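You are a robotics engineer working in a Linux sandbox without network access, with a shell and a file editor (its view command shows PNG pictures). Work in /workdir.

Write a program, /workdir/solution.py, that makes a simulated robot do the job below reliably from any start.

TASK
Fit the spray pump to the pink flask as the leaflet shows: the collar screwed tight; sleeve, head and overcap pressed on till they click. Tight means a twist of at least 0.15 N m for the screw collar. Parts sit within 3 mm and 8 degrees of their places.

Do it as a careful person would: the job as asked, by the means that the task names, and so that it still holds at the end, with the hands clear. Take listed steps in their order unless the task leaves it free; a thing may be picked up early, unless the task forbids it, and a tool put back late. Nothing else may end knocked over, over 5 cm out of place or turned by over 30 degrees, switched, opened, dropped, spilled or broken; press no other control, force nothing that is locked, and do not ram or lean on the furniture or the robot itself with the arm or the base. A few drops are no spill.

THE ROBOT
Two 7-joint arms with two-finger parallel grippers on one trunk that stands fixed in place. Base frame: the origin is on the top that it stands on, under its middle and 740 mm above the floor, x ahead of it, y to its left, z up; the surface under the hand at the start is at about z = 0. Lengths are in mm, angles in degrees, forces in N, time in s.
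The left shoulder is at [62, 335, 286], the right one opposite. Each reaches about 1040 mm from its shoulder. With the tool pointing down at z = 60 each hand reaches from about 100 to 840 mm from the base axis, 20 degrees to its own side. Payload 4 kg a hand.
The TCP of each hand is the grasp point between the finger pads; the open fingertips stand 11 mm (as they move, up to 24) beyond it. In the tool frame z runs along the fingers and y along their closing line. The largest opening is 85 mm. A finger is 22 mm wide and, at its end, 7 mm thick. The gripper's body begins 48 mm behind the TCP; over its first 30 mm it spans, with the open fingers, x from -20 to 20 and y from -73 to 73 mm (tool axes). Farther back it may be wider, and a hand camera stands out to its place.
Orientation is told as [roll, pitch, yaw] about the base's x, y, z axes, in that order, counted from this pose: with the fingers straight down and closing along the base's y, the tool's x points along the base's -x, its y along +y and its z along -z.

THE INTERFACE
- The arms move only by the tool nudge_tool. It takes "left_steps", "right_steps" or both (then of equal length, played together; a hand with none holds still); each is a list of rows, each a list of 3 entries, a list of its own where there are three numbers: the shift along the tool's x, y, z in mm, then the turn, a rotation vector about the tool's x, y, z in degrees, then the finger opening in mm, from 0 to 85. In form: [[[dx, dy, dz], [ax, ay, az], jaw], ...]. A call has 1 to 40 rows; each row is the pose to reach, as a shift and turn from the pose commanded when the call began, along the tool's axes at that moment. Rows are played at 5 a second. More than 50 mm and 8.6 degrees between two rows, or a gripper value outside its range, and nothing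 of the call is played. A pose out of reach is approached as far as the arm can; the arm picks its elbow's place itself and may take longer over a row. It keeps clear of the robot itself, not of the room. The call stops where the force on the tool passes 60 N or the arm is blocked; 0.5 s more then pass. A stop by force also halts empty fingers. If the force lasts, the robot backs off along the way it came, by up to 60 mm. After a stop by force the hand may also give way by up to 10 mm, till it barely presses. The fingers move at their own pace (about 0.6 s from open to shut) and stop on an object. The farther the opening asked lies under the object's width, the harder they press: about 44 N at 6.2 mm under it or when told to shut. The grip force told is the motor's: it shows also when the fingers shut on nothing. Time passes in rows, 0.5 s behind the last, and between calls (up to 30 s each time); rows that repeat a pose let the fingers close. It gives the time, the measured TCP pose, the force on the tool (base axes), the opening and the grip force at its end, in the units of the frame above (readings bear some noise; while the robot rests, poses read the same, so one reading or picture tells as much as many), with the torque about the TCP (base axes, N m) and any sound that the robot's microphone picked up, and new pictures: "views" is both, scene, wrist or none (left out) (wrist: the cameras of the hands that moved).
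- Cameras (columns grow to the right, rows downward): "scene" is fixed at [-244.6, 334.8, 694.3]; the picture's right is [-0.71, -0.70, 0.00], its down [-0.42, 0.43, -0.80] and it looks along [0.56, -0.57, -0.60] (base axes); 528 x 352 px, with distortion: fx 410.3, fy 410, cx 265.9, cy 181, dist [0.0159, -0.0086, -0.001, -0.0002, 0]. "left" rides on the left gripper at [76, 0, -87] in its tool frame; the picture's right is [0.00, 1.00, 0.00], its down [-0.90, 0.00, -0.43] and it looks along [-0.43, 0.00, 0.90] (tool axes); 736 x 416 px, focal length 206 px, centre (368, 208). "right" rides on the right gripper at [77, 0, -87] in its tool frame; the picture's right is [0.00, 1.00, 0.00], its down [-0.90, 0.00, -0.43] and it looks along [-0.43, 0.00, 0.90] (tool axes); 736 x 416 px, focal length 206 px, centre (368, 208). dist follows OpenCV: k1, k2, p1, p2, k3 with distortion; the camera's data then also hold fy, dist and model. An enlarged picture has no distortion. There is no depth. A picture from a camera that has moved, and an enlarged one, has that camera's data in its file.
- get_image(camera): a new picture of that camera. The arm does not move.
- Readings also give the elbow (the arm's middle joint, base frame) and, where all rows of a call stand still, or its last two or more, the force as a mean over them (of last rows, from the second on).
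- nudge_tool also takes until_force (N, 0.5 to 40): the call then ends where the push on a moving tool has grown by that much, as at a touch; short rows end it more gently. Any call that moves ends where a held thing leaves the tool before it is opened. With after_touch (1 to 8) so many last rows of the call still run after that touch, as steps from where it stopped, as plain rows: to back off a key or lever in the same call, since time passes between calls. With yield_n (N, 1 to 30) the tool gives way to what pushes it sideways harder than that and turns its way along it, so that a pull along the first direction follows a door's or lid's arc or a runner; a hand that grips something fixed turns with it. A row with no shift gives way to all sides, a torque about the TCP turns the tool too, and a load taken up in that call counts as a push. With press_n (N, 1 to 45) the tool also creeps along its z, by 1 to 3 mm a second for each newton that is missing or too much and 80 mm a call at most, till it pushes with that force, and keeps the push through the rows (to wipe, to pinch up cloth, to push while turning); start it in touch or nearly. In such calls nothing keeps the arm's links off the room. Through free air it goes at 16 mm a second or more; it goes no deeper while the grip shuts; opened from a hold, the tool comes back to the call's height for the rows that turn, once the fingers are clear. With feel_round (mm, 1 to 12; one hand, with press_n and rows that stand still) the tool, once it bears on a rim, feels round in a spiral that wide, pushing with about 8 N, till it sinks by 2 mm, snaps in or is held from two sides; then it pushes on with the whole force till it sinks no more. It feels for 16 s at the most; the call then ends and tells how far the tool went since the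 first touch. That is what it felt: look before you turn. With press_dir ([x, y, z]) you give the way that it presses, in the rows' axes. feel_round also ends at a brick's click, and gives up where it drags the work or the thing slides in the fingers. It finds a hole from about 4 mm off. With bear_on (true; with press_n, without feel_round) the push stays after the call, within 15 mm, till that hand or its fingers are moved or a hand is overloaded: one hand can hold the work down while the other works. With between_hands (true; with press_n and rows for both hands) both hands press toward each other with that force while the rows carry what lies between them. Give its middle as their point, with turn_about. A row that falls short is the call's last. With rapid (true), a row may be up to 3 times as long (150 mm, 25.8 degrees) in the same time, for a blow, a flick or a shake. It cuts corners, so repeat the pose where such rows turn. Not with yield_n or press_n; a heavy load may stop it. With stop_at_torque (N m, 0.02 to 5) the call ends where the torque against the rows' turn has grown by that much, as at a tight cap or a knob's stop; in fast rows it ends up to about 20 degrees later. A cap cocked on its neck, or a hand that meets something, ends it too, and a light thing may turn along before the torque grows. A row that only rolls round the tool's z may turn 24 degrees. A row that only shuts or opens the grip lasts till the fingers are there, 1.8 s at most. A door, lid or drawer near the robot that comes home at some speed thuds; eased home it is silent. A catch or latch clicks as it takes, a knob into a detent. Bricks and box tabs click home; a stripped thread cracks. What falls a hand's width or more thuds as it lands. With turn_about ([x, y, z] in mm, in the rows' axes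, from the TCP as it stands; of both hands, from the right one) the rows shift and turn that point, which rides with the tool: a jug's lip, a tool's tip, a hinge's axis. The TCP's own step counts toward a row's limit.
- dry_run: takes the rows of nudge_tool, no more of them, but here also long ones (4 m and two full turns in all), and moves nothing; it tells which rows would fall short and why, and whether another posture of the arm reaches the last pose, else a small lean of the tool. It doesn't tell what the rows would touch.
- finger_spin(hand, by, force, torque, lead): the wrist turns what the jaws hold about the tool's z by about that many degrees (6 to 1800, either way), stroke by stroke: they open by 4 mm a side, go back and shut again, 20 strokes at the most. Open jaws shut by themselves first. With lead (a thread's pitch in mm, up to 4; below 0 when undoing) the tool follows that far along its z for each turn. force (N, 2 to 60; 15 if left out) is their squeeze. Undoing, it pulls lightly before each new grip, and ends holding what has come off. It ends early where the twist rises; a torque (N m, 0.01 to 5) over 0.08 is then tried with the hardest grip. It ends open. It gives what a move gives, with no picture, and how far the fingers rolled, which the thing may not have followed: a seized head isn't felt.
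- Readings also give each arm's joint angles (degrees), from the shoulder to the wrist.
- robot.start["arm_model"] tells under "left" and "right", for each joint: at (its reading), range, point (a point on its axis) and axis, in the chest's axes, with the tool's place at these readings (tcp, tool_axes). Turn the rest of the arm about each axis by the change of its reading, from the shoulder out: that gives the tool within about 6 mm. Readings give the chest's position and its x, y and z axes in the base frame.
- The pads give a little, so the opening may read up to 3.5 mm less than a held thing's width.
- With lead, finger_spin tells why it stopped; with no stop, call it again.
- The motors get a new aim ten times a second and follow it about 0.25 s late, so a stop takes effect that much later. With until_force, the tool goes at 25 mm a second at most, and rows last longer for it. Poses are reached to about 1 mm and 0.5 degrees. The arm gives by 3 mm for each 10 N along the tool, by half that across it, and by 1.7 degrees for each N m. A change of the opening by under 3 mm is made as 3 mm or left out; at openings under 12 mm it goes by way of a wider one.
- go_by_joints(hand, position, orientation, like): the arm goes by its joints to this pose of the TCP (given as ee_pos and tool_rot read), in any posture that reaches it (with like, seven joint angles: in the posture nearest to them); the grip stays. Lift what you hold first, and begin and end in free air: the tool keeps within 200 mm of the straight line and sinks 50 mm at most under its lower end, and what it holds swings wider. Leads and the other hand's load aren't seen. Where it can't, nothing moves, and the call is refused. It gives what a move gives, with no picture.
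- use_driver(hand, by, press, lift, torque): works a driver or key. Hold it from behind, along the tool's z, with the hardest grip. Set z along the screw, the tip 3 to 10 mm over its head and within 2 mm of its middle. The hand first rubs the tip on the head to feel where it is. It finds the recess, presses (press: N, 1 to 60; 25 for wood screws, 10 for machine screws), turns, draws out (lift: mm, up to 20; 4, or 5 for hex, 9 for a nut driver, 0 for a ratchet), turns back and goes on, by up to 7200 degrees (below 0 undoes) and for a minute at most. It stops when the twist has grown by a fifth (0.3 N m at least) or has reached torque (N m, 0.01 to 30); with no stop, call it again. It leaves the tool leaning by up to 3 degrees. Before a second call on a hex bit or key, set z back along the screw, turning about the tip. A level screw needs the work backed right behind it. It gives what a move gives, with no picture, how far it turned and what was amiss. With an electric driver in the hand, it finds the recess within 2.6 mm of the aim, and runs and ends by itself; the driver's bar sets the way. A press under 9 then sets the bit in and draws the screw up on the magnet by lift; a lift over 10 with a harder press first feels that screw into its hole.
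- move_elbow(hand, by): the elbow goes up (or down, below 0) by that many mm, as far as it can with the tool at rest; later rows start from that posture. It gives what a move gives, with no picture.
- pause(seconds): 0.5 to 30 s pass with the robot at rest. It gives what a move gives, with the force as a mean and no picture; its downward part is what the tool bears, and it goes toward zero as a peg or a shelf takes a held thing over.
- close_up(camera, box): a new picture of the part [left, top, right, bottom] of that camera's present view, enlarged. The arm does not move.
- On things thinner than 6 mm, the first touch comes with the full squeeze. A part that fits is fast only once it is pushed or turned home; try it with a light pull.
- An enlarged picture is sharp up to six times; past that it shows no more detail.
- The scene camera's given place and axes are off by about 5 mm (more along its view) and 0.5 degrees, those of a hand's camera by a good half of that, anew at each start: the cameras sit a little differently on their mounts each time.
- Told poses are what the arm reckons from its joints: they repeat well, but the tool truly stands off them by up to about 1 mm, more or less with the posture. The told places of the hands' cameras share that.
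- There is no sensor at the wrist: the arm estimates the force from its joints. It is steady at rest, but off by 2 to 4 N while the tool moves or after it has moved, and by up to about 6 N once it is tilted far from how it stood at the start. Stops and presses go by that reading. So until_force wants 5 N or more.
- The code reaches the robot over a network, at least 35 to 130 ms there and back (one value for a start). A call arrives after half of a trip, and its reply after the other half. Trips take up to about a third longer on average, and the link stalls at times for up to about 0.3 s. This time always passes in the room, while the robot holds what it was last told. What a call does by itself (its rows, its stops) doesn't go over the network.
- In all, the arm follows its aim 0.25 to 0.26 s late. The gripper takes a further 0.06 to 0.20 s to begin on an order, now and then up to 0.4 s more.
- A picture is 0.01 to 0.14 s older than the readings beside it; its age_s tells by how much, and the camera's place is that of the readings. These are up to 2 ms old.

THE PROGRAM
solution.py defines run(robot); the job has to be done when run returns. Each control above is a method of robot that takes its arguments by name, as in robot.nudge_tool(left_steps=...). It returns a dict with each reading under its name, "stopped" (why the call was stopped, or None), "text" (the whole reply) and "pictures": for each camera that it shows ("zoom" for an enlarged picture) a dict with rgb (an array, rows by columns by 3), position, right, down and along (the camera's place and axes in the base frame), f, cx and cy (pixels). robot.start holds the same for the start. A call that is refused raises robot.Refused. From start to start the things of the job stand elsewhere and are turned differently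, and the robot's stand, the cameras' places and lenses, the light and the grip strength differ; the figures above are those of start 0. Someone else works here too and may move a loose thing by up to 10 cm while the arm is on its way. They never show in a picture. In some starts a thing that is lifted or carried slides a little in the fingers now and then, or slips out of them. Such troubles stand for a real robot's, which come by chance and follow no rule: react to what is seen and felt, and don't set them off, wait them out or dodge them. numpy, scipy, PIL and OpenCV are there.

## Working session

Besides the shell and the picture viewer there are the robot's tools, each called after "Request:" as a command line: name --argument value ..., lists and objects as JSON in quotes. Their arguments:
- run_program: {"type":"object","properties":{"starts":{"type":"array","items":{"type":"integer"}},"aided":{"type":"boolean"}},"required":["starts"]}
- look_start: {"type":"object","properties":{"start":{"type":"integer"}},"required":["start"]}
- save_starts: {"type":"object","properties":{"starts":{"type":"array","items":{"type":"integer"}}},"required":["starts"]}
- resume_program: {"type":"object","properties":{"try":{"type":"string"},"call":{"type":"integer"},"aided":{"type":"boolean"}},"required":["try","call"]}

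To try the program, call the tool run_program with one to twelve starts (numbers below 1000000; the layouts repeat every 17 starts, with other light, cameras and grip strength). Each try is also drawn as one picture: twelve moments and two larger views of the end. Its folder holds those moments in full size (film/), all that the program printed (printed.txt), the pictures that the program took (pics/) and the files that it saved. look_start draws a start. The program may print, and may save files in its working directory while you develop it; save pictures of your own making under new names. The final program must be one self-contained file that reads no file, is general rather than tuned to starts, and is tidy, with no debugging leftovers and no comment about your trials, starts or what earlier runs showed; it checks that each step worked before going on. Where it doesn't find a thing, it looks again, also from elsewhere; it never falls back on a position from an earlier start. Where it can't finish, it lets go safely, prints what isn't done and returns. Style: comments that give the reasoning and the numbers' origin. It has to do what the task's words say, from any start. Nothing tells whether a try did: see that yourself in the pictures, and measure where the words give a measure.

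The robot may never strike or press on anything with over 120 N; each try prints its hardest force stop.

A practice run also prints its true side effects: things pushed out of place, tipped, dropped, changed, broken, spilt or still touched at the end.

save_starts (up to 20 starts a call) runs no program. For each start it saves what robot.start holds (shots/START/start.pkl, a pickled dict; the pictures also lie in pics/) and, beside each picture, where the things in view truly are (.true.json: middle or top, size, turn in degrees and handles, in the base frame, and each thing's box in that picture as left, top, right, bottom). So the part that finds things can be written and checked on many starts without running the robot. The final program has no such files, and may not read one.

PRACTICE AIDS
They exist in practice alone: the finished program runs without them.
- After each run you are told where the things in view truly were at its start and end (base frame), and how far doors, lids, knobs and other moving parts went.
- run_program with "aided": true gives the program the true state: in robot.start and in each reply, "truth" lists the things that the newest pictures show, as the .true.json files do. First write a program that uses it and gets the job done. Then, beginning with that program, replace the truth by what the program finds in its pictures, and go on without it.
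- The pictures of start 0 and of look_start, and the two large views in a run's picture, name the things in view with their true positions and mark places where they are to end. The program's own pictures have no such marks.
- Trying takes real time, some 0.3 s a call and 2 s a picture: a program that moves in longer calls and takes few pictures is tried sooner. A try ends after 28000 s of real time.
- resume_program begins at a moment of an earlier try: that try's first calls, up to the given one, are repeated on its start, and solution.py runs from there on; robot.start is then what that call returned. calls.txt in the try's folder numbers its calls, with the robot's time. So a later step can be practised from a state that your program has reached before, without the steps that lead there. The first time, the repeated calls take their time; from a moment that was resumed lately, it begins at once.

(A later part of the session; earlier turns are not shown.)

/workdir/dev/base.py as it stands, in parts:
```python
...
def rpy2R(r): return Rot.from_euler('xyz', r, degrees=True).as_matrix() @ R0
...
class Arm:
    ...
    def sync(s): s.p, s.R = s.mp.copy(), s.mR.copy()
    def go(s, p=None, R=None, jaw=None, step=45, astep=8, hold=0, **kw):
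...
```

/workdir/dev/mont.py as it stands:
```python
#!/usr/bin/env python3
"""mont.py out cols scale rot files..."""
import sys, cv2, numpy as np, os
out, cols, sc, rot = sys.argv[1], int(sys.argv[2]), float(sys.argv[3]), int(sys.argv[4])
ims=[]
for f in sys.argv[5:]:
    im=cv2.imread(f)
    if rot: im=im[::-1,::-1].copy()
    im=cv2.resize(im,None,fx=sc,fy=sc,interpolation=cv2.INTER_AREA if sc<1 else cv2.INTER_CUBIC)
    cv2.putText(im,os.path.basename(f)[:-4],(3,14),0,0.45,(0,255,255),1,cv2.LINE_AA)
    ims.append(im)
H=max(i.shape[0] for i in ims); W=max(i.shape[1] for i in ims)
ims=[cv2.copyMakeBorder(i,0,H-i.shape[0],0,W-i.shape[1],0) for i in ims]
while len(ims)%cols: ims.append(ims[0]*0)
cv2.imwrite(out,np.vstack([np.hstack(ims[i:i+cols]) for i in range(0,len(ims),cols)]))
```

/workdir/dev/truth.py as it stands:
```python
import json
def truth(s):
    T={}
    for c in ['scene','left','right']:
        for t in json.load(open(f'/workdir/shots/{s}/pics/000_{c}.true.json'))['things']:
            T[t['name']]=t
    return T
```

Request:
run_program --starts '[0]' --aided true

```text
start 0: the program ran to its end; ended at 96 s after 74 calls; force stops 0; side effects: none; picture: runs/005_start0/film.png
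truly, at the start (base frame, mm): neck seal middle [237.0, 129.0, 5.0], turned 41.0 degrees; pump body middle [302.0, 201.0, 54.0], turned -82.0 degrees; pump spring middle [330.0, -210.0, 9.0], turned -87.0 degrees; pump piston middle [320.0, 64.0, 30.0], turned -82.0 degrees; screw collar middle [236.0, -340.0, 13.0], turned -33.0 degrees; collar sleeve middle [236.0, -462.0, 11.0], turned -110.0 degrees; spray head middle [201.0, 32.0, 7.0], turned -144.0 degrees; spray overcap middle [382.0, -177.0, 21.0], turned 67.0 degrees; leaflet middle [569.0, -53.0, 133.0], turned -88.0 degrees; square spray flask middle [300.0, -100.0, 58.0], turned -90.0 degrees; closure holder middle [290.0, -320.0, 9.0], turned -90.0 degrees; pump holder middle [311.0, 134.0, 41.0], turned -82.0 degrees
truly, at the end (base frame, mm): neck seal middle [237.0, 129.0, 5.0], turned 41.0 degrees; pump body middle [309.0, 203.0, 54.0], turned -93.0 degrees; pump spring middle [330.0, -210.0, 9.0], turned -87.0 degrees; pump piston middle [323.0, 64.0, 30.0], turned -81.0 degrees; screw collar middle [236.0, -340.0, 13.0], turned -33.0 degrees; collar sleeve middle [236.0, -462.0, 11.0], turned -110.0 degrees; spray head middle [201.0, 32.0, 7.0], turned -144.0 degrees; spray overcap middle [382.0, -177.0, 21.0], turned 67.0 degrees; square spray flask middle [300.0, -100.0, 58.0], turned -90.0 degrees; closure holder middle [290.0, -320.0, 9.0], turned -90.0 degrees; leaflet middle [569.0, -53.0, 133.0], turned -88.0 degrees; pump holder middle [316.0, 134.0, 41.0], turned -84.0 degrees
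neck seal 85 [265. 129.  51.] None [264.  128.4  57. ]
neck seal 35 [194. 145.  76.] None [198.4 143.9 198.9]
pump body 85 [330. 201. 141.] None [337.1 202.2 258.2]
pump body 35 [259. 217. 161.] None [266.5 215.8 282.3]
pump piston 85 [348.  64.  85.] None [354.8  65.8 199.3]
pump piston 35 [277.  80. 105.] None [284.5  80.1 223.1]
spray head 85 [229.  32.  55.] None [235.2  31.8 175.8]
spray head 35 [158.  48.  78.] None [164.   46.3 202.5]
square spray flask 85 [ 328. -100.  149.] None [ 341.7 -100.   262.2]
square spray flask 35 [257. -84. 169.] None [271.3 -85.2 286.2]
pump spring 85 [ 358. -210.   59.] None [ 357.3 -209.7   59. ]
pump spring 35 [ 276. -210.   86.] None [ 284.8 -210.2  198.6]
screw collar 85 [ 264. -340.   66.] None [ 271.1 -340.   181. ]
screw collar 35 [ 182. -340.   89.] None [ 208.6 -339.8  315.8]
collar sleeve 85 [ 264. -462.   64.] None [ 286.2 -462.3  277. ]
collar sleeve 35 [ 182. -462.   89.] None [ 208.7 -462.3  314.6]
spray overcap 85 [ 410. -177.   82.] None [ 415.1 -219.3  273.6]
spray overcap 35 [ 328. -177.   98.] None [ 332.3 -219.   291.8]
```

View /workdir/runs/005_start0/film.png

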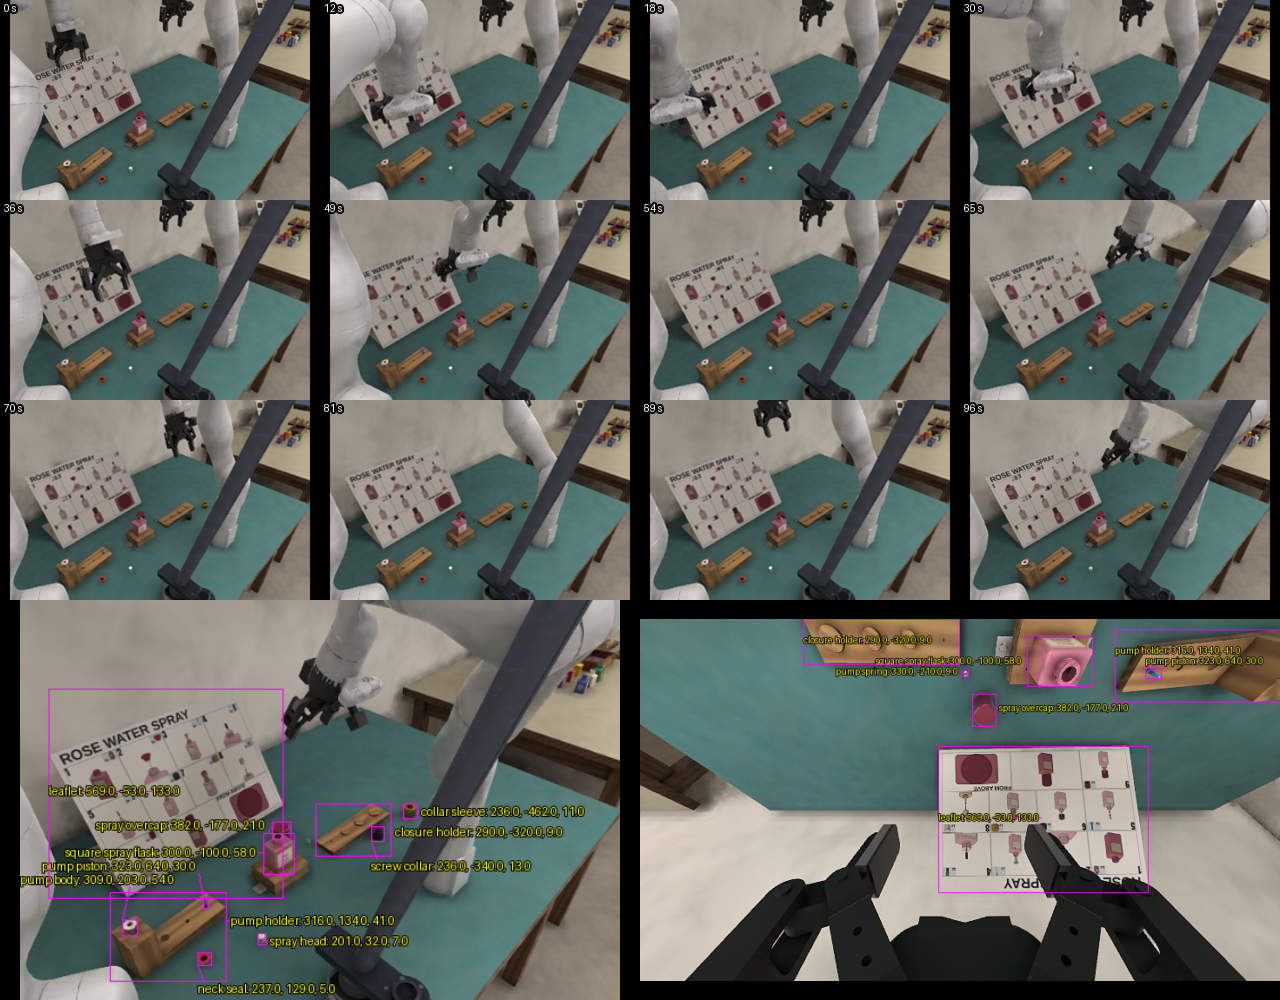

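```bash
cd /workdir; head -20 runs/005_start0/calls.txt; dev/mont.py pics/m.png 3 0.7 1 runs/005_start0/pics/*zoom.png
```

```text
1 1.3 s nudge_tool
2 3.5 s nudge_tool
3 5.5 s nudge_tool
4 5.5 s close_up
5 6.9 s nudge_tool
6 8.9 s nudge_tool
7 10.3 s nudge_tool
8 10.4 s close_up
9 11.6 s nudge_tool
10 13.7 s nudge_tool
11 15.2 s nudge_tool
12 15.3 s close_up
13 16.4 s nudge_tool
14 18.4 s nudge_tool
15 19.8 s nudge_tool
16 19.8 s close_up
17 20.6 s nudge_tool
18 22.5 s nudge_tool
19 24.3 s nudge_tool
20 24.3 s close_up
```

View /workdir/pics/m.png

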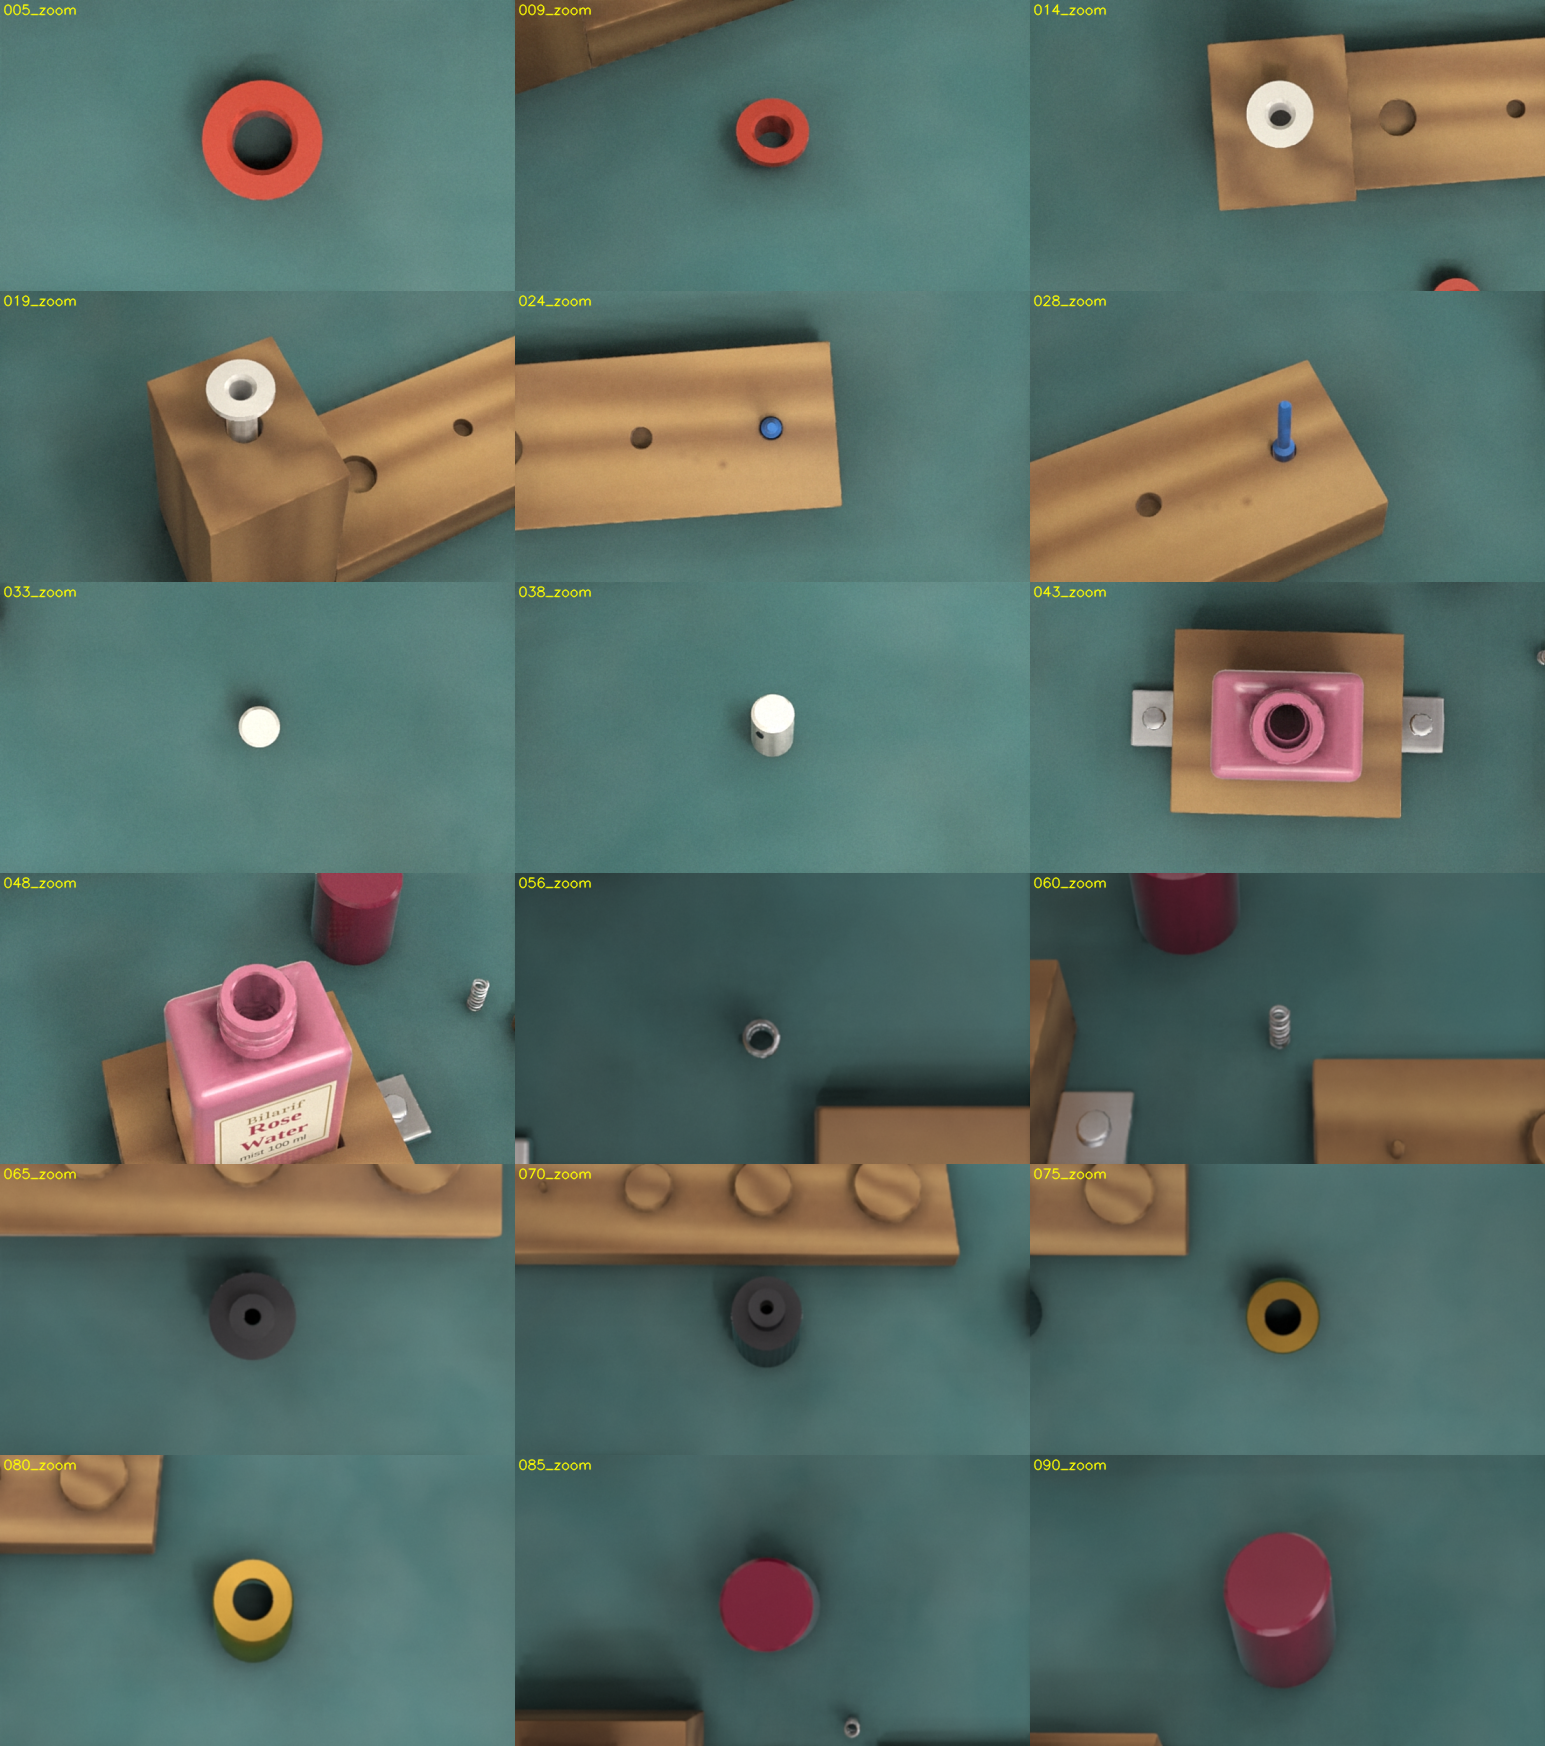

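```bash
cd /workdir; cat > dev/x1.py <<'E'
import time
def short(r, side='left'):
    other = 'right' if side=='left' else 'left'
    return ' | '.join(l for l in r['text'].split('\n') if not l.startswith((other,'chest')))
def run(robot):
    L, R = Arm(robot,'left'), Arm(robot,'right')
    r = L.go([194,145,200], rpy2R([0,0,0])); print(short(r))
    Rm = rpy2R([0,-29.5,-20])
    d = L.R.T @ (np.array([194,145,76]) - L.p); a = Rot.from_matrix(L.R.T @ Rm).as_rotvec(degrees=True)
    r = robot.dry_run(left_steps=[[d.tolist(), a.tolist(), 85]]); print('DRY', r)
    r = L.go([194,145,200], Rm); print(short(r))
    r = L.go([194,145,76], Rm); print(short(r))
    r = L.go([194,145,200], Rm); print(short(r))
    L.sync()
    r = L.go([300,330,100], rpy2R([0,0,0])); print(short(r))
    for w in (85,60,40,25,12,6,0):
        r = L.go([300,330,30], jaw=w, hold=4, views='wrist'); 
        z = robot.close_up(camera='left', box=[245,160,491,300])
        print(w, short(r))
        r = L.go([300,330,5], step=1, until_force=8); print('   touch', short(r))
        r = robot.pause(seconds=0.5); print('   pause', r['left_ee_pos'], r['left_force'])
        r = L.go(L.p+[0,0,10], hold=3); print('   up10', r['left_ee_pos'], r['left_force'], L.p)
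    r = robot.dry_run(left_steps=[[[0,0,-50],[0,0,0],85],[[0,0,-50],[0,0,170],85],[[0,0,-50],[0,0,-170],85],[[-900,0,-50],[0,0,0],85]]); print('DRY', r)
E
cat dev/base.py dev/x1.py > solution.py
```

```text
(no output)
```

Request:
run_program --starts '[0]'

```text
start 0: the program ran to its end; ended at 59 s after 42 calls; force stops 0; side effects: none; picture: runs/006_start0/film.png
truly, at the start (base frame, mm): neck seal middle [237.0, 129.0, 5.0], turned 41.0 degrees; pump body middle [302.0, 201.0, 54.0], turned -82.0 degrees; pump spring middle [330.0, -210.0, 9.0], turned -87.0 degrees; pump piston middle [320.0, 64.0, 30.0], turned -82.0 degrees; screw collar middle [236.0, -340.0, 13.0], turned -33.0 degrees; collar sleeve middle [236.0, -462.0, 11.0], turned -110.0 degrees; spray head middle [201.0, 32.0, 7.0], turned -144.0 degrees; spray overcap middle [382.0, -177.0, 21.0], turned 67.0 degrees; leaflet middle [569.0, -53.0, 133.0], turned -88.0 degrees; square spray flask middle [300.0, -100.0, 58.0], turned -90.0 degrees; closure holder middle [290.0, -320.0, 9.0], turned -90.0 degrees; pump holder middle [311.0, 134.0, 41.0], turned -82.0 degrees
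truly, at the end (base frame, mm): neck seal middle [237.0, 129.0, 5.0], turned 41.0 degrees; pump body middle [302.0, 201.0, 54.0], turned -82.0 degrees; pump piston middle [320.0, 64.0, 30.0], turned -82.0 degrees; screw collar middle [236.0, -340.0, 13.0], turned -33.0 degrees; collar sleeve middle [236.0, -462.0, 11.0], turned -110.0 degrees; spray head middle [201.0, 32.0, 7.0], turned -144.0 degrees; spray overcap middle [382.0, -177.0, 21.0], turned 67.0 degrees; pump holder middle [311.0, 134.0, 41.0], turned -82.0 degrees; closure holder middle [290.0, -320.0, 9.0], turned -90.0 degrees; square spray flask middle [300.0, -100.0, 58.0], turned -90.0 degrees
rot: [0.3, 0.2, 0.3] | left_force: [-0.3, 0.8, -0.6] | left_mean force: [-0.3, 0.84, -0.78] | left_wrist_torque: [-0.13, 0.04, 0.3] | left_gripper_width: 6.6 | left_finger_force: 0.1 | left_joint angles: [-17.7, 32.2, -23.7, 143.7, 63.4, 14.2, 114.4] | left_elbow: [270.0, 403.0, 643.0] | left joints allow a turn about the tool's z of: [80.0, -360.0]
   touch time: 50.1 | left_ee_pos: [299.5, 329.7, 24.3] | left_tool_rot: [0.3, 0.2, 0.3] | left_force: [-1.7, -0.8, 1.9] | left_wrist_torque: [0.1, -0.17, 0.26] | left_gripper_width: 6.6 | left_finger_force: 0.0 | left_joint angles: [-15.1, 32.9, -20.4, 144.0, 66.4, 12.3, 111.5] | left_elbow: [276.9, 395.0, 640.0] | left joints allow a turn about the tool's z of: [80.0, -360.0] | stopped in row 9 (left hand): the force on the tool changed by as much as was asked; the commanded pose now lies on the row's line, as far along as the tool got
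   pause [299.5, 329.7, 24.3] [-1.7, -1.0, 1.6]
   up10 [299.8, 330.3, 34.3] [-0.1, -1.2, -0.2] [299.5 329.7  34.3]
0 time: 54.1 | left_ee_pos: [299.8, 330.3, 30.6] | left_tool_rot: [0.3, 0.2, 0.3] | left_force: [-0.4, 1.1, -0.6] | left_mean force: [-0.39, 1.11, -0.57] | left_wrist_torque: [-0.23, -0.08, 0.16] | left_gripper_width: 0.0 | left_finger_force: 35.4 | left_joint angles: [-18.1, 32.2, -24.1, 143.7, 63.1, 14.5, 114.6] | left_elbow: [269.0, 405.1, 643.0] | left joints allow a turn about the tool's z of: [80.0, -360.0]
   touch time: 56.6 | left_ee_pos: [300.6, 330.3, 24.0] | left_tool_rot: [0.3, 0.2, 0.3] | left_force: [-0.5, -1.0, 0.8] | left_wrist_torque: [0.12, -0.06, 0.19] | left_gripper_width: 0.0 | left_finger_force: 35.2 | left_joint angles: [-15.4, 33.0, -20.6, 143.9, 66.5, 12.4, 111.6] | left_elbow: [277.9, 396.0, 640.1] | left joints allow a turn about the tool's z of: [80.0, -360.0] | stopped in row 10 (left hand): the force on the tool changed by as much as was asked; the commanded pose now lies on the row's line, as far along as the tool got
   pause [300.6, 330.5, 24.0] [-0.6, -1.1, 0.4]
   up10 [300.7, 331.1, 33.9] [-0.6, 0.1, 0.2] [300.6 330.3  34. ]
DRY {'stopped': None, 'text': 'left hand would fall short: row 2, 3, 4 (row 2: joint 6, 7 at its end (1 is at the shoulder); short by 1.0 mm and 67.0 degrees; no clear posture reaches the last pose from here)', 'left hand would fall short': 'row 2, 3, 4 (row 2: joint 6, 7 at its end (1 is at the shoulder); short by 1.0 mm and 67.0 degrees; no clear posture reaches the last pose from here)', 'pictures': {}}
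```

```bash
cd /workdir; cat runs/006_start0/printed.txt | sed 's/left_//g' | cut -c1-900
```

```text
time: 2.5 | ee_pos: [194.0, 144.9, 200.3] | tool_rot: [-0.1, -0.1, 0.0] | force: [1.8, 0.0, -0.5] | wrist_torque: [0.01, 0.29, 0.09] | gripper_width: 85.0 | finger_force: 0.0 | joint angles: [23.8, -1.9, -28.8, 130.3, -1.1, 51.2, 128.1] | elbow: [47.0, 343.0, 706.0] | left joints allow a turn about the tool's z of: [40.0, -300.0]
DRY {'stopped': None, 'text': 'left hand would fall short: row 1 (row 1: joint 4 at its end (1 is at the shoulder); short by 67.0 mm and 19.0 degrees; no clear posture reaches the last pose from here; it does with the tool turned by [10.0, 28.0, 0.0] degrees about the base axes)', 'left hand would fall short': 'row 1 (row 1: joint 4 at its end (1 is at the shoulder); short by 67.0 mm and 19.0 degrees; no clear posture reaches the last pose from here; it does with the tool turned by [10.0, 28.0, 0.0] degrees about the base axes)', 'pictures': {}}
time: 4.1 | ee_pos: [194.2, 145.3, 200.5] | tool_rot: [-0.5, -26.7, -17.9] | force: [2.5, -0.5, 1.1] | wrist_torque: [0.05, 0.28, 0.08] | gripper_width: 85.0 | finger_force: 0.1 | joint angles: [26.1, -17.6, -44.6, 145.1, 16.3, 31.9, 114.1] | elbow: [-54.9, 393.8, 685.0] | left hand out of reach, approached as far as the arm can: row 5 (row 5: joint 4 at its end (1 is at the shoulder); short by 0.0 mm and 4.0 degrees) | left joints allow a turn about the tool's z of: [80.0, -360.0]
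time: 5.4 | ee_pos: [194.1, 145.1, 199.2] | tool_rot: [-0.5, -26.6, -17.8] | force: [2.4, -1.2, 0.5] | wrist_torque: [0.19, 0.28, 0.11] | gripper_width: 85.0 | finger_force: 0.1 | joint angles: [19.5, -19.4, -48.2, 145.1, 10.8, 30.8, 121.2] | elbow: [-73.9, 385.1, 680.9] | left hand out of reach, approached as far as the arm can: row 1 (row 1: joint 4 at its end (1 is at the shoulder); short by 40.0 mm and 0.0 degrees) | left joints allow a turn about the tool's z of: [80.0, -360.0]
time: 6.6 | ee_pos: [200.5, 144.2, 323.0] | tool_rot: [-0.7, -26.6, -17.9] | force: [0.7, -1.1, -2.0] | wrist_torque: [0.04, -0.07, 0.21] | gripper_width: 85.0 | finger_force: 0.2 | joint angles: [32.4, -28.4, -26.3, 125.9, 4.8, 58.9, 138.2] | elbow: [-108.0, 444.0, 654.9] | left joints allow a turn about the tool's z of: [120.0, -220.0]
time: 9.3 | ee_pos: [298.8, 330.8, 101.0] | tool_rot: [0.1, 0.0, 0.1] | force: [-0.6, -0.7, 0.1] | wrist_torque: [0.15, -0.07, 0.2] | gripper_width: 85.0 | finger_force: 0.1 | joint angles: [-6.7, 14.5, -7.6, 140.0, 4.7, 25.7, 175.0] | elbow: [162.9, 348.0, 693.0] | left joints allow a turn about the tool's z of: [100.0, -360.0]
85 time: 11.1 | ee_pos: [300.0, 331.4, 31.4] | tool_rot: [0.2, 0.0, 0.2] | force: [-0.2, -0.3, 1.0] | mean force: [-0.27, -0.17, 0.41] | wrist_torque: [0.0, 0.02, 0.21] | gripper_width: 85.0 | finger_force: 0.0 | joint angles: [-3.4, 29.3, -3.9, 144.4, 18.4, 6.6, 161.6] | elbow: [265.0, 348.0, 652.9] | left joints allow a turn about the tool's z of: [70.0, -360.0]
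   touch time: 17.1 | ee_pos: [299.3, 330.7, 11.0] | tool_rot: [0.0, -0.2, 0.2] | force: [-0.8, 0.0, 4.2] | wrist_torque: [-0.03, -0.1, 0.13] | gripper_width: 85.0 | finger_force: 0.2 | joint angles: [-3.0, 34.1, -3.4, 145.3, 74.7, 1.9, 105.3] | elbow: [294.9, 348.0, 634.0] | left joints allow a turn about the tool's z of: [80.0, -360.0] | stopped in row 25 (left hand): the force on the tool changed by as much as was asked; the commanded pose now lies on the row's line, as far along as the tool got
   pause [299.5, 331.1, 11.2] [-1.7, -1.3, 1.9]
   up10 [299.4, 331.3, 20.7] [-0.4, -0.7, -0.3] [299.3 330.7  21. ]
60 time: 21.0 | ee_pos: [299.8, 330.4, 29.7] | tool_rot: [0.3, 0.2, 0.2] | force: [-0.7, -0.8, -1.3] | mean force: [-0.76, -0.81, -1.22] | wrist_torque: [0.1, -0.06, 0.16] | gripper_width: 60.5 | finger_force: 0.1 | joint angles: [-17.4, 32.2, -23.2, 143.7, 62.8, 14.0, 115.0] | elbow: [270.0, 402.0, 643.1] | left joints allow a turn about the tool's z of: [80.0, -360.0]
   touch time: 24.4 | ee_pos: [300.0, 330.7, 19.1] | tool_rot: [0.2, 0.2, 0.3] | force: [-1.0, 1.5, 1.8] | wrist_torque: [-0.13, -0.09, 0.17] | gripper_width: 60.5 | finger_force: 0.4 | joint angles: [-12.4, 33.5, -16.3, 144.2, 69.0, 9.8, 109.6] | elbow: [284.0, 385.1, 638.2] | left joints allow a turn about the tool's z of: [80.0, -360.0] | stopped in row 14 (left hand): the force on the tool changed by as much as was asked; the commanded pose now lies on the row's line, as far along as the tool got
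   pause [300.0, 330.6, 19.1] [-1.4, 1.8, 1.8]
   up10 [300.2, 329.9, 29.0] [-0.5, 1.1, -1.0] [300.  330.7  29.1]
40 time: 28.3 | ee_pos: [300.1, 330.0, 29.9] | tool_rot: [0.3, 0.2, 0.3] | force: [-1.0, 0.8, -0.7] | mean force: [-0.92, 0.82, -0.69] | wrist_torque: [-0.14, -0.13, 0.11] | gripper_width: 40.6 | finger_force: 0.2 | joint angles: [-17.6, 32.2, -23.6, 143.6, 62.8, 14.2, 115.0] | elbow: [269.8, 403.0, 642.9] | left joints allow a turn about the tool's z of: [80.0, -360.0]
   touch time: 31.1 | ee_pos: [300.4, 329.7, 22.8] | tool_rot: [0.3, 0.2, 0.3] | force: [-1.9, -0.4, 1.3] | wrist_torque: [-0.01, -0.24, 0.09] | gripper_width: 40.6 | finger_force: 0.1 | joint angles: [-14.3, 33.1, -19.3, 143.9, 66.7, 11.6, 111.4] | elbow: [279.9, 391.9, 639.0] | left joints allow a turn about the tool's z of: [80.0, -360.0] | stopped in row 11 (left hand): the force on the tool changed by as much as was asked; the commanded pose now lies on the row's line, as far along as the tool got
   pause [300.4, 329.7, 22.8] [-2.3, -0.4, 1.4]
   up10 [300.4, 329.7, 32.6] [-0.3, -0.5, 0.4] [300.4 329.7  32.8]
25 time: 35.0 | ee_pos: [300.1, 330.0, 29.8] | tool_rot: [0.3, 0.2, 0.3] | force: [0.3, 0.6, 0.8] | mean force: [0.2, 0.72, 0.67] | wrist_torque: [-0.09, 0.14, 0.1] | gripper_width: 25.4 | finger_force: 0.1 | joint angles: [-17.6, 32.2, -23.6, 143.7, 63.0, 14.2, 114.7] | elbow: [270.0, 403.1, 643.2] | left joints allow a turn about the tool's z of: [80.0, -360.0]
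   touch time: 37.5 | ee_pos: [300.1, 330.2, 24.1] | tool_rot: [0.3, 0.2, 0.2] | force: [-0.8, 2.1, 2.8] | wrist_torque: [-0.22, 0.09, 0.13] | gripper_width: 25.4 | finger_force: 0.1 | joint angles: [-15.1, 32.9, -20.2, 143.9, 66.2, 12.2, 112.0] | elbow: [278.0, 395.0, 640.0] | left joints allow a turn about the tool's z of: [80.0, -360.0] | stopped in row 9 (left hand): the force on the tool changed by as much as was asked; the commanded pose now lies on the row's line, as far along as the tool got
   pause [300.2, 330.2, 24.1] [-0.8, 1.9, 2.5]
   up10 [300.0, 330.3, 34.2] [0.4, 0.9, -0.5] [300.1 330.2  34.1]
12 time: 41.4 | ee_pos: [299.5, 329.7, 29.7] | tool_rot: [0.3, 0.2, 0.3] | force: [0.5, 1.2, 0.8] | mean force: [0.4, 1.21, 0.63] | wrist_torque: [-0.16, 0.13, 0.24] | gripper_width: 12.5 | finger_force: 0.1 | joint angles: [-17.5, 32.2, -23.6, 143.7, 63.2, 14.2, 114.4] | elbow: [270.1, 402.0, 643.1] | left joints allow a turn about the tool's z of: [80.0, -360.0]
   touch time: 43.9 | ee_pos: [300.0, 330.0, 24.6] | tool_rot: [0.3, 0.2, 0.2] | force: [-0.7, 0.0, 0.9] | wrist_torque: [-0.01, -0.05, 0.25] | gripper_width: 12.5 | finger_force: 0.0 | joint angles: [-15.2, 32.9, -20.5, 143.9, 66.2, 12.3, 111.9] | elbow: [277.2, 394.9, 640.0] | left joints allow a turn about the tool's z of: [80.0, -360.0] | stopped in row 9 (left hand): the force on the tool changed by as much as was asked; the commanded pose now lies on the row's line, as far along as the tool got
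   pause [300.0, 330.0, 24.6] [-0.8, -0.1, 0.8]
   up10 [299.4, 330.1, 34.3] [0.3, 1.2, -0.6] [300.  330.   34.6]
6 time: 47.8 | ee_pos: [299.6, 330.2, 29.8] | tool_rot: [0.3, 0.2, 0.3] | force: [-0.3, 0.8, -0.6] | mean force: [-0.3, 0.84, -0.78] | wrist_torque: [-0.13, 0.04, 0.3] | gripper_width: 6.6 | finger_force: 0.1 | joint angles: [-17.7, 32.2, -23.7, 143.7, 63.4, 14.2, 114.4] | elbow: [270.0, 403.0, 643.0] | left joints allow a turn about the tool's z of: [80.0, -360.0]
   touch time: 50.1 | ee_pos: [299.5, 329.7, 24.3] | tool_rot: [0.3, 0.2, 0.3] | force: [-1.7, -0.8, 1.9] | wrist_torque: [0.1, -0.17, 0.26] | gripper_width: 6.6 | finger_force: 0.0 | joint angles: [-15.1, 32.9, -20.4, 144.0, 66.4, 12.3, 111.5] | elbow: [276.9, 395.0, 640.0] | left joints allow a turn about the tool's z of: [80.0, -360.0] | stopped in row 9 (left hand): the force on the tool changed by as much as was asked; the commanded pose now lies on the row's line, as far along as the tool got
   pause [299.5, 329.7, 24.3] [-1.7, -1.0, 1.6]
   up10 [299.8, 330.3, 34.3] [-0.1, -1.2, -0.2] [299.5 329.7  34.3]
0 time: 54.1 | ee_pos: [299.8, 330.3, 30.6] | tool_rot: [0.3, 0.2, 0.3] | force: [-0.4, 1.1, -0.6] | mean force: [-0.39, 1.11, -0.57] | wrist_torque: [-0.23, -0.08, 0.16] | gripper_width: 0.0 | finger_force: 35.4 | joint angles: [-18.1, 32.2, -24.1, 143.7, 63.1, 14.5, 114.6] | elbow: [269.0, 405.1, 643.0] | left joints allow a turn about the tool's z of: [80.0, -360.0]
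   touch time: 56.6 | ee_pos: [300.6, 330.3, 24.0] | tool_rot: [0.3, 0.2, 0.3] | force: [-0.5, -1.0, 0.8] | wrist_torque: [0.12, -0.06, 0.19] | gripper_width: 0.0 | finger_force: 35.2 | joint angles: [-15.4, 33.0, -20.6, 143.9, 66.5, 12.4, 111.6] | elbow: [277.9, 396.0, 640.1] | left joints allow a turn about the tool's z of: [80.0, -360.0] | stopped in row 10 (left hand): the force on the tool changed by as much as was asked; the commanded pose now lies on the row's line, as far along as the tool got
   pause [300.6, 330.5, 24.0] [-0.6, -1.1, 0.4]
   up10 [300.7, 331.1, 33.9] [-0.6, 0.1, 0.2] [300.6 330.3  34. ]
DRY {'stopped': None, 'text': 'left hand would fall short: row 2, 3, 4 (row 2: joint 6, 7 at its end (1 is at the shoulder); short by 1.0 mm and 67.0 degrees; no clear posture reaches the last pose from here)', 'left hand would fall short': 'row 2, 3, 4 (row 2: joint 6, 7 at its end (1 is at the shoulder); short by 1.0 mm and 67.0 degrees; no clear posture reaches the last pose from here)', 'pictures': {}}
```

```bash
cd /workdir
cat > dev/base.py <<'E'
import numpy as np, cv2, json, pickle, os, time
from scipy.spatial.transform import Rotation as Rot
np.set_printoptions(precision=2, suppress=True)
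R0 = np.diag([-1.0, 1.0, -1.0])
def rpy2R(r): return Rot.from_euler('xyz', r, degrees=True).as_matrix() @ R0
def R2rpy(R): return Rot.from_matrix(R @ R0).as_euler('xyz', degrees=True)
STD = ('time','left_','right_','chest','left joints','right joints')
def extra(r): return ' | '.join(l for l in r['text'].split('\n') if not l.startswith(STD))
class Arm:
    def __init__(s, robot, side):
        s.robot, s.side = robot, side
        s.read(robot.start); s.jaw = min(85,robot.start[side+'_gripper_width'])
    def read(s, r):
        s.last = r
        s.p = np.array(r[s.side+'_ee_pos'], float); s.R = rpy2R(r[s.side+'_tool_rot'])
        s.w = r[s.side+'_gripper_width']; s.F = np.array(r[s.side+'_force']); s.gf = r[s.side+'_finger_force']
        if extra(r): print('   !', s.side, extra(r))
        return r
    def go(s, p=None, R=None, jaw=None, step=45, astep=8, hold=1, **kw):
        p = s.p if p is None else np.array(p, float); R = s.R if R is None else R
        jaw = s.jaw if jaw is None else jaw
        while True:
            d = s.R.T @ (p - s.p); a = Rot.from_matrix(s.R.T @ R).as_rotvec(degrees=True)
            n = max(1, int(np.ceil(max(np.linalg.norm(d)/step, np.linalg.norm(a)/astep))))
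            m = min(n, 40-hold)
            rows = [[(d*i/n).tolist(), (a*i/n).tolist(), float(jaw)] for i in range(1, m+1)]
            rows += [rows[-1]]*hold
            r = s.read(s.robot.nudge_tool(**{s.side+'_steps': rows}, **kw)); s.jaw = jaw
            if r['stopped'] or m == n: return r
    def grip(s, jaw, n=3):
        s.jaw = jaw
        return s.read(s.robot.nudge_tool(**{s.side+'_steps': [[[0,0,0],[0,0,0],float(jaw)]]*n}))
    def cam(s):
        return dict(position=s.p+s.R@[76.5,0,-87], right=s.R@[0,1,0], down=s.R@[-0.903,0,-0.43], along=s.R@[-0.43,0,0.903], f=205.5, cx=368, cy=208)
    def zoom(s, P, w=122, tag=''):
        h = int(w*0.566); u, v = proj(s.cam(), P)
        l = int(np.clip(u-w/2, 0, 736-w)); t = int(np.clip(v-h/2, 0, 416-h))
        z = s.robot.close_up(camera=s.side, box=[l, t, l+w, t+h])['pictures']['zoom']
        z = dict(z, side=s.side, p=s.p, R=s.R, w=s.w, tag=tag)
        os.makedirs('z', exist_ok=True); n = len(os.listdir('z'))//2
        pickle.dump(z, open(f'z/{n:03d}_{tag}.pkl','wb')); cv2.imwrite(f'z/{n:03d}_{tag}.png', z['rgb'][...,::-1])
        return z
def proj(pic, P):
    d = np.asarray(P, float) - pic['position']; z = d @ pic['along']
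    return np.stack([pic['cx'] + pic['f']*(d @ pic['right'])/z, pic['cy'] + pic['f']*(d @ pic['down'])/z], -1)
def tip(w): return np.interp(w, [0,6,12,25,40,60,85],[24,24.3,24.5,24.1,22.8,19.1,11])
def T(r, name):
    for t in r['truth']:
        if t['name'] == name: return t
E
cat > dev/x1.py <<'E'
def run(robot):
    L, R = Arm(robot,'left'), Arm(robot,'right')
    TT = {t['name']:t for t in robot.start['truth']}
    F = np.array([300.,-100,108])
    def park(A):
        sg = 1 if A is L else -1
        A.go([A.p[0],A.p[1],max(A.p[2],230)])
        A.go([F[0]+60,F[1]+sg*290,230], rpy2R([-sg*25,0,0]), hold=2)
    def pick(A, name, dia, ztip, yaw, up=150):
        c = np.array(TT[name]['centre']); Rm = rpy2R([0,0,yaw])
        A.go([A.p[0],A.p[1],max(A.p[2],200)])
        A.go([c[0],c[1],200], Rm, jaw=dia+14)
        A.go([c[0],c[1],ztip+tip(dia)+30], Rm, hold=2); A.zoom([c[0],c[1],TT[name]['foot_top_z'][1]-5], tag=name[-4:]+'_pre')
        A.go([c[0],c[1],ztip+tip(dia)], Rm, step=10, hold=2)
        A.go([c[0],c[1],ztip+tip(dia)], Rm, hold=2)
        A.grip(max(0,dia-4), 4); print(name, 'grip', A.p, A.w, A.gf)
        A.go(A.p+[0,0,up], Rm, step=20); print('  lifted', A.w, A.gf)
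    def over(A, O, name, z, yaw):
        Rm = rpy2R([0,0,yaw])
        A.go([A.p[0],A.p[1],max(A.p[2],z+20)]); A.go([F[0],F[1],z+20], Rm, step=30)
        A.go([F[0],F[1],z], Rm, hold=2); r = A.go([F[0],F[1],z], Rm, hold=2, views='wrist')
        print('  over', A.p, A.w, T(r,name))
        A.zoom(A.p-[0,0,35], w=150, tag=name[-4:]+'_own'); O.zoom(A.p-[0,0,40], tag=name[-4:]+'_obs')
    def done(A, O, name):
        A.grip(A.w+12); r = A.go(A.p+[0,0,40], step=20, views='wrist'); print('  done', T(r,name))
        A.zoom(F, w=122, tag=name[-4:]+'_end'); O.zoom(F, tag=name[-4:]+'_endo')
    park(R)
    pick(L, 'neck seal', 22, 7, 90)
    over(L, R, 'neck seal', 108+12+7+24.2, 45)
    L.go([F[0],F[1],108+24.2-3], step=1.5, until_force=8); print('  touch', L.p, L.F)
    done(L, R, 'neck seal')
    pick(L, 'pump body', 20.5, 96, 0, up=110)
    over(L, R, 'pump body', 110+10+88+24.3, 45)
    L.go([F[0],F[1],110+24.3+10], step=5, until_force=8); print('  touch', L.p, L.F)
    L.go([F[0],F[1],110+24.3-3], step=1.5, until_force=8); print('  touch', L.p, L.F)
    done(L, R, 'pump body')
    park(L)
    pick(R, 'pump spring', 6, 10, -60)
    over(R, L, 'pump spring', 112+10+10+24.3, -45)
    R.go([F[0],F[1],112+24.3+1], step=1.5, until_force=6); print('  touch', R.p, R.F)
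    done(R, L, 'pump spring')
    park(R)
    pick(L, 'pump piston', 4, 35, 0)
    over(L, R, 'pump piston', 112+10+19+24.2, 45)
    L.go([F[0],F[1],112+24.2+1], step=1.5, until_force=6); print('  touch', L.p, L.F)
    done(L, R, 'pump piston')
    park(L)
E
cat dev/base.py dev/x1.py > solution.py
```

```text
(no output)
```

Request:
run_program --starts '[0]' --aided true

```text
start 0: the program ran to its end; ended at 111 s after 86 calls; force stops 0; side effects: none; picture: runs/007_start0/film.png
truly, at the start (base frame, mm): neck seal middle [237.0, 129.0, 5.0], turned 41.0 degrees; pump body middle [302.0, 201.0, 54.0], turned -82.0 degrees; pump spring middle [330.0, -210.0, 9.0], turned -87.0 degrees; pump piston middle [320.0, 64.0, 30.0], turned -82.0 degrees; screw collar middle [236.0, -340.0, 13.0], turned -33.0 degrees; collar sleeve middle [236.0, -462.0, 11.0], turned -110.0 degrees; spray head middle [201.0, 32.0, 7.0], turned -144.0 degrees; spray overcap middle [382.0, -177.0, 21.0], turned 67.0 degrees; leaflet middle [569.0, -53.0, 133.0], turned -88.0 degrees; square spray flask middle [300.0, -100.0, 58.0], turned -90.0 degrees; closure holder middle [290.0, -320.0, 9.0], turned -90.0 degrees; pump holder middle [311.0, 134.0, 41.0], turned -82.0 degrees
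truly, at the end (base frame, mm): neck seal middle [300.0, -99.0, 105.0], turned -2.0 degrees; pump body middle [301.0, -99.0, 68.0], turned -37.0 degrees; pump piston middle [301.0, -100.0, 121.0], turned -36.0 degrees; screw collar middle [236.0, -340.0, 13.0], turned -33.0 degrees; collar sleeve middle [236.0, -462.0, 11.0], turned -110.0 degrees; spray head middle [201.0, 32.0, 7.0], turned -144.0 degrees; spray overcap middle [382.0, -177.0, 21.0], turned 67.0 degrees; pump holder middle [311.0, 134.0, 41.0], turned -82.0 degrees; closure holder middle [291.0, -320.0, 9.0], turned -90.0 degrees; square spray flask middle [300.0, -100.0, 58.0], turned -90.0 degrees; leaflet middle [569.0, -53.0, 133.0], turned -88.0 degrees
0.0, 92.0], 'yaw': -37.0, 'tilt': 0, 'foot_top_z': [120.0, 212.0]}
  touch [ 299.8 -100.8  147.2] [0.5 1.  6.6]
  touch [ 300.  -100.6  134.2] [-0.6  0.1 10. ]
  done {'name': 'pump body', 'centre': [301.0, -100.0, 68.0], 'size': [21.0, 20.0, 92.0], 'yaw': -37.0, 'tilt': 1, 'foot_top_z': [22.0, 114.0]}
pump spring grip [ 330.4 -210.1   34.7] 6.2 42.4
  lifted 6.2 42.3
   ! right right hand out of reach, approached as far as the arm can: row 2 (row 2: joint 6, 7 at its end (1 is at the shoulder); short by 8.0 mm and 1.0 degrees)
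   ! right right hand out of reach, approached as far as the arm can: row 1 (row 1: joint 6, 7 at its end (1 is at the shoulder); short by 25.0 mm and 3.0 degrees)
   ! right right hand out of reach, approached as far as the arm can: row 1 (row 1: joint 6, 7 at its end (1 is at the shoulder); short by 22.0 mm and 2.0 degrees)
  over [ 310.8 -148.2  171.5] 6.2 {'name': 'pump spring', 'centre': [310.0, -147.0, 146.0], 'size': [6.0, 6.0, 18.0], 'yaw': -78.0, 'tilt': 1, 'foot_top_z': [137.0, 155.0]}
   ! right right hand out of reach, approached as far as the arm can: row 5 (row 5: joint 6, 7 at its end (1 is at the shoulder); short by 3.0 mm and 0.0 degrees)
   ! right right hand out of reach, approached as far as the arm can: row 5 (row 5: joint 6, 7 at its end (1 is at the shoulder); short by 3.0 mm and 0.0 degrees)
  touch [ 307.7 -143.8  165.2] [0.  0.5 3.1]
   ! right heard: thud
   ! right right hand out of reach, approached as far as the arm can: row 2 (row 2: joint 6, 7 at its end (1 is at the shoulder); short by 20.0 mm and 0.0 degrees)
  done {'name': 'pump spring', 'centre': [441.0, -48.0, 3.0], 'size': [6.0, 6.0, 18.0], 'yaw': -49.0, 'tilt': 90, 'foot_top_z': [-1.0, 8.0]}
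   ! right right hand out of reach, approached as far as the arm can: row 1 (row 1: joint 6, 7 at its end (1 is at the shoulder); short by 9.0 mm and 0.0 degrees)
pump piston grip [320.   63.9  59.2] 3.9 39.4
  lifted 3.9 39.7
  over [ 300.  -100.7  164.7] 3.9 {'name': 'pump piston', 'centre': [301.0, -100.0, 135.0], 'size': [7.0, 7.0, 28.0], 'yaw': -36.0, 'tilt': 0, 'foot_top_z': [121.0, 149.0]}
   ! left stopped in row 14 (left hand): the force on the tool changed by as much as was asked; the commanded pose now lies on the row's line, as far along as the tool got
  touch [ 300.4 -100.7  150.1] [-1.2 -2.2  0.2]
  done {'name': 'pump piston', 'centre': [301.0, -100.0, 121.0], 'size': [7.0, 7.0, 28.0], 'yaw': -36.0, 'tilt': 1, 'foot_top_z': [107.0, 135.0]}
```

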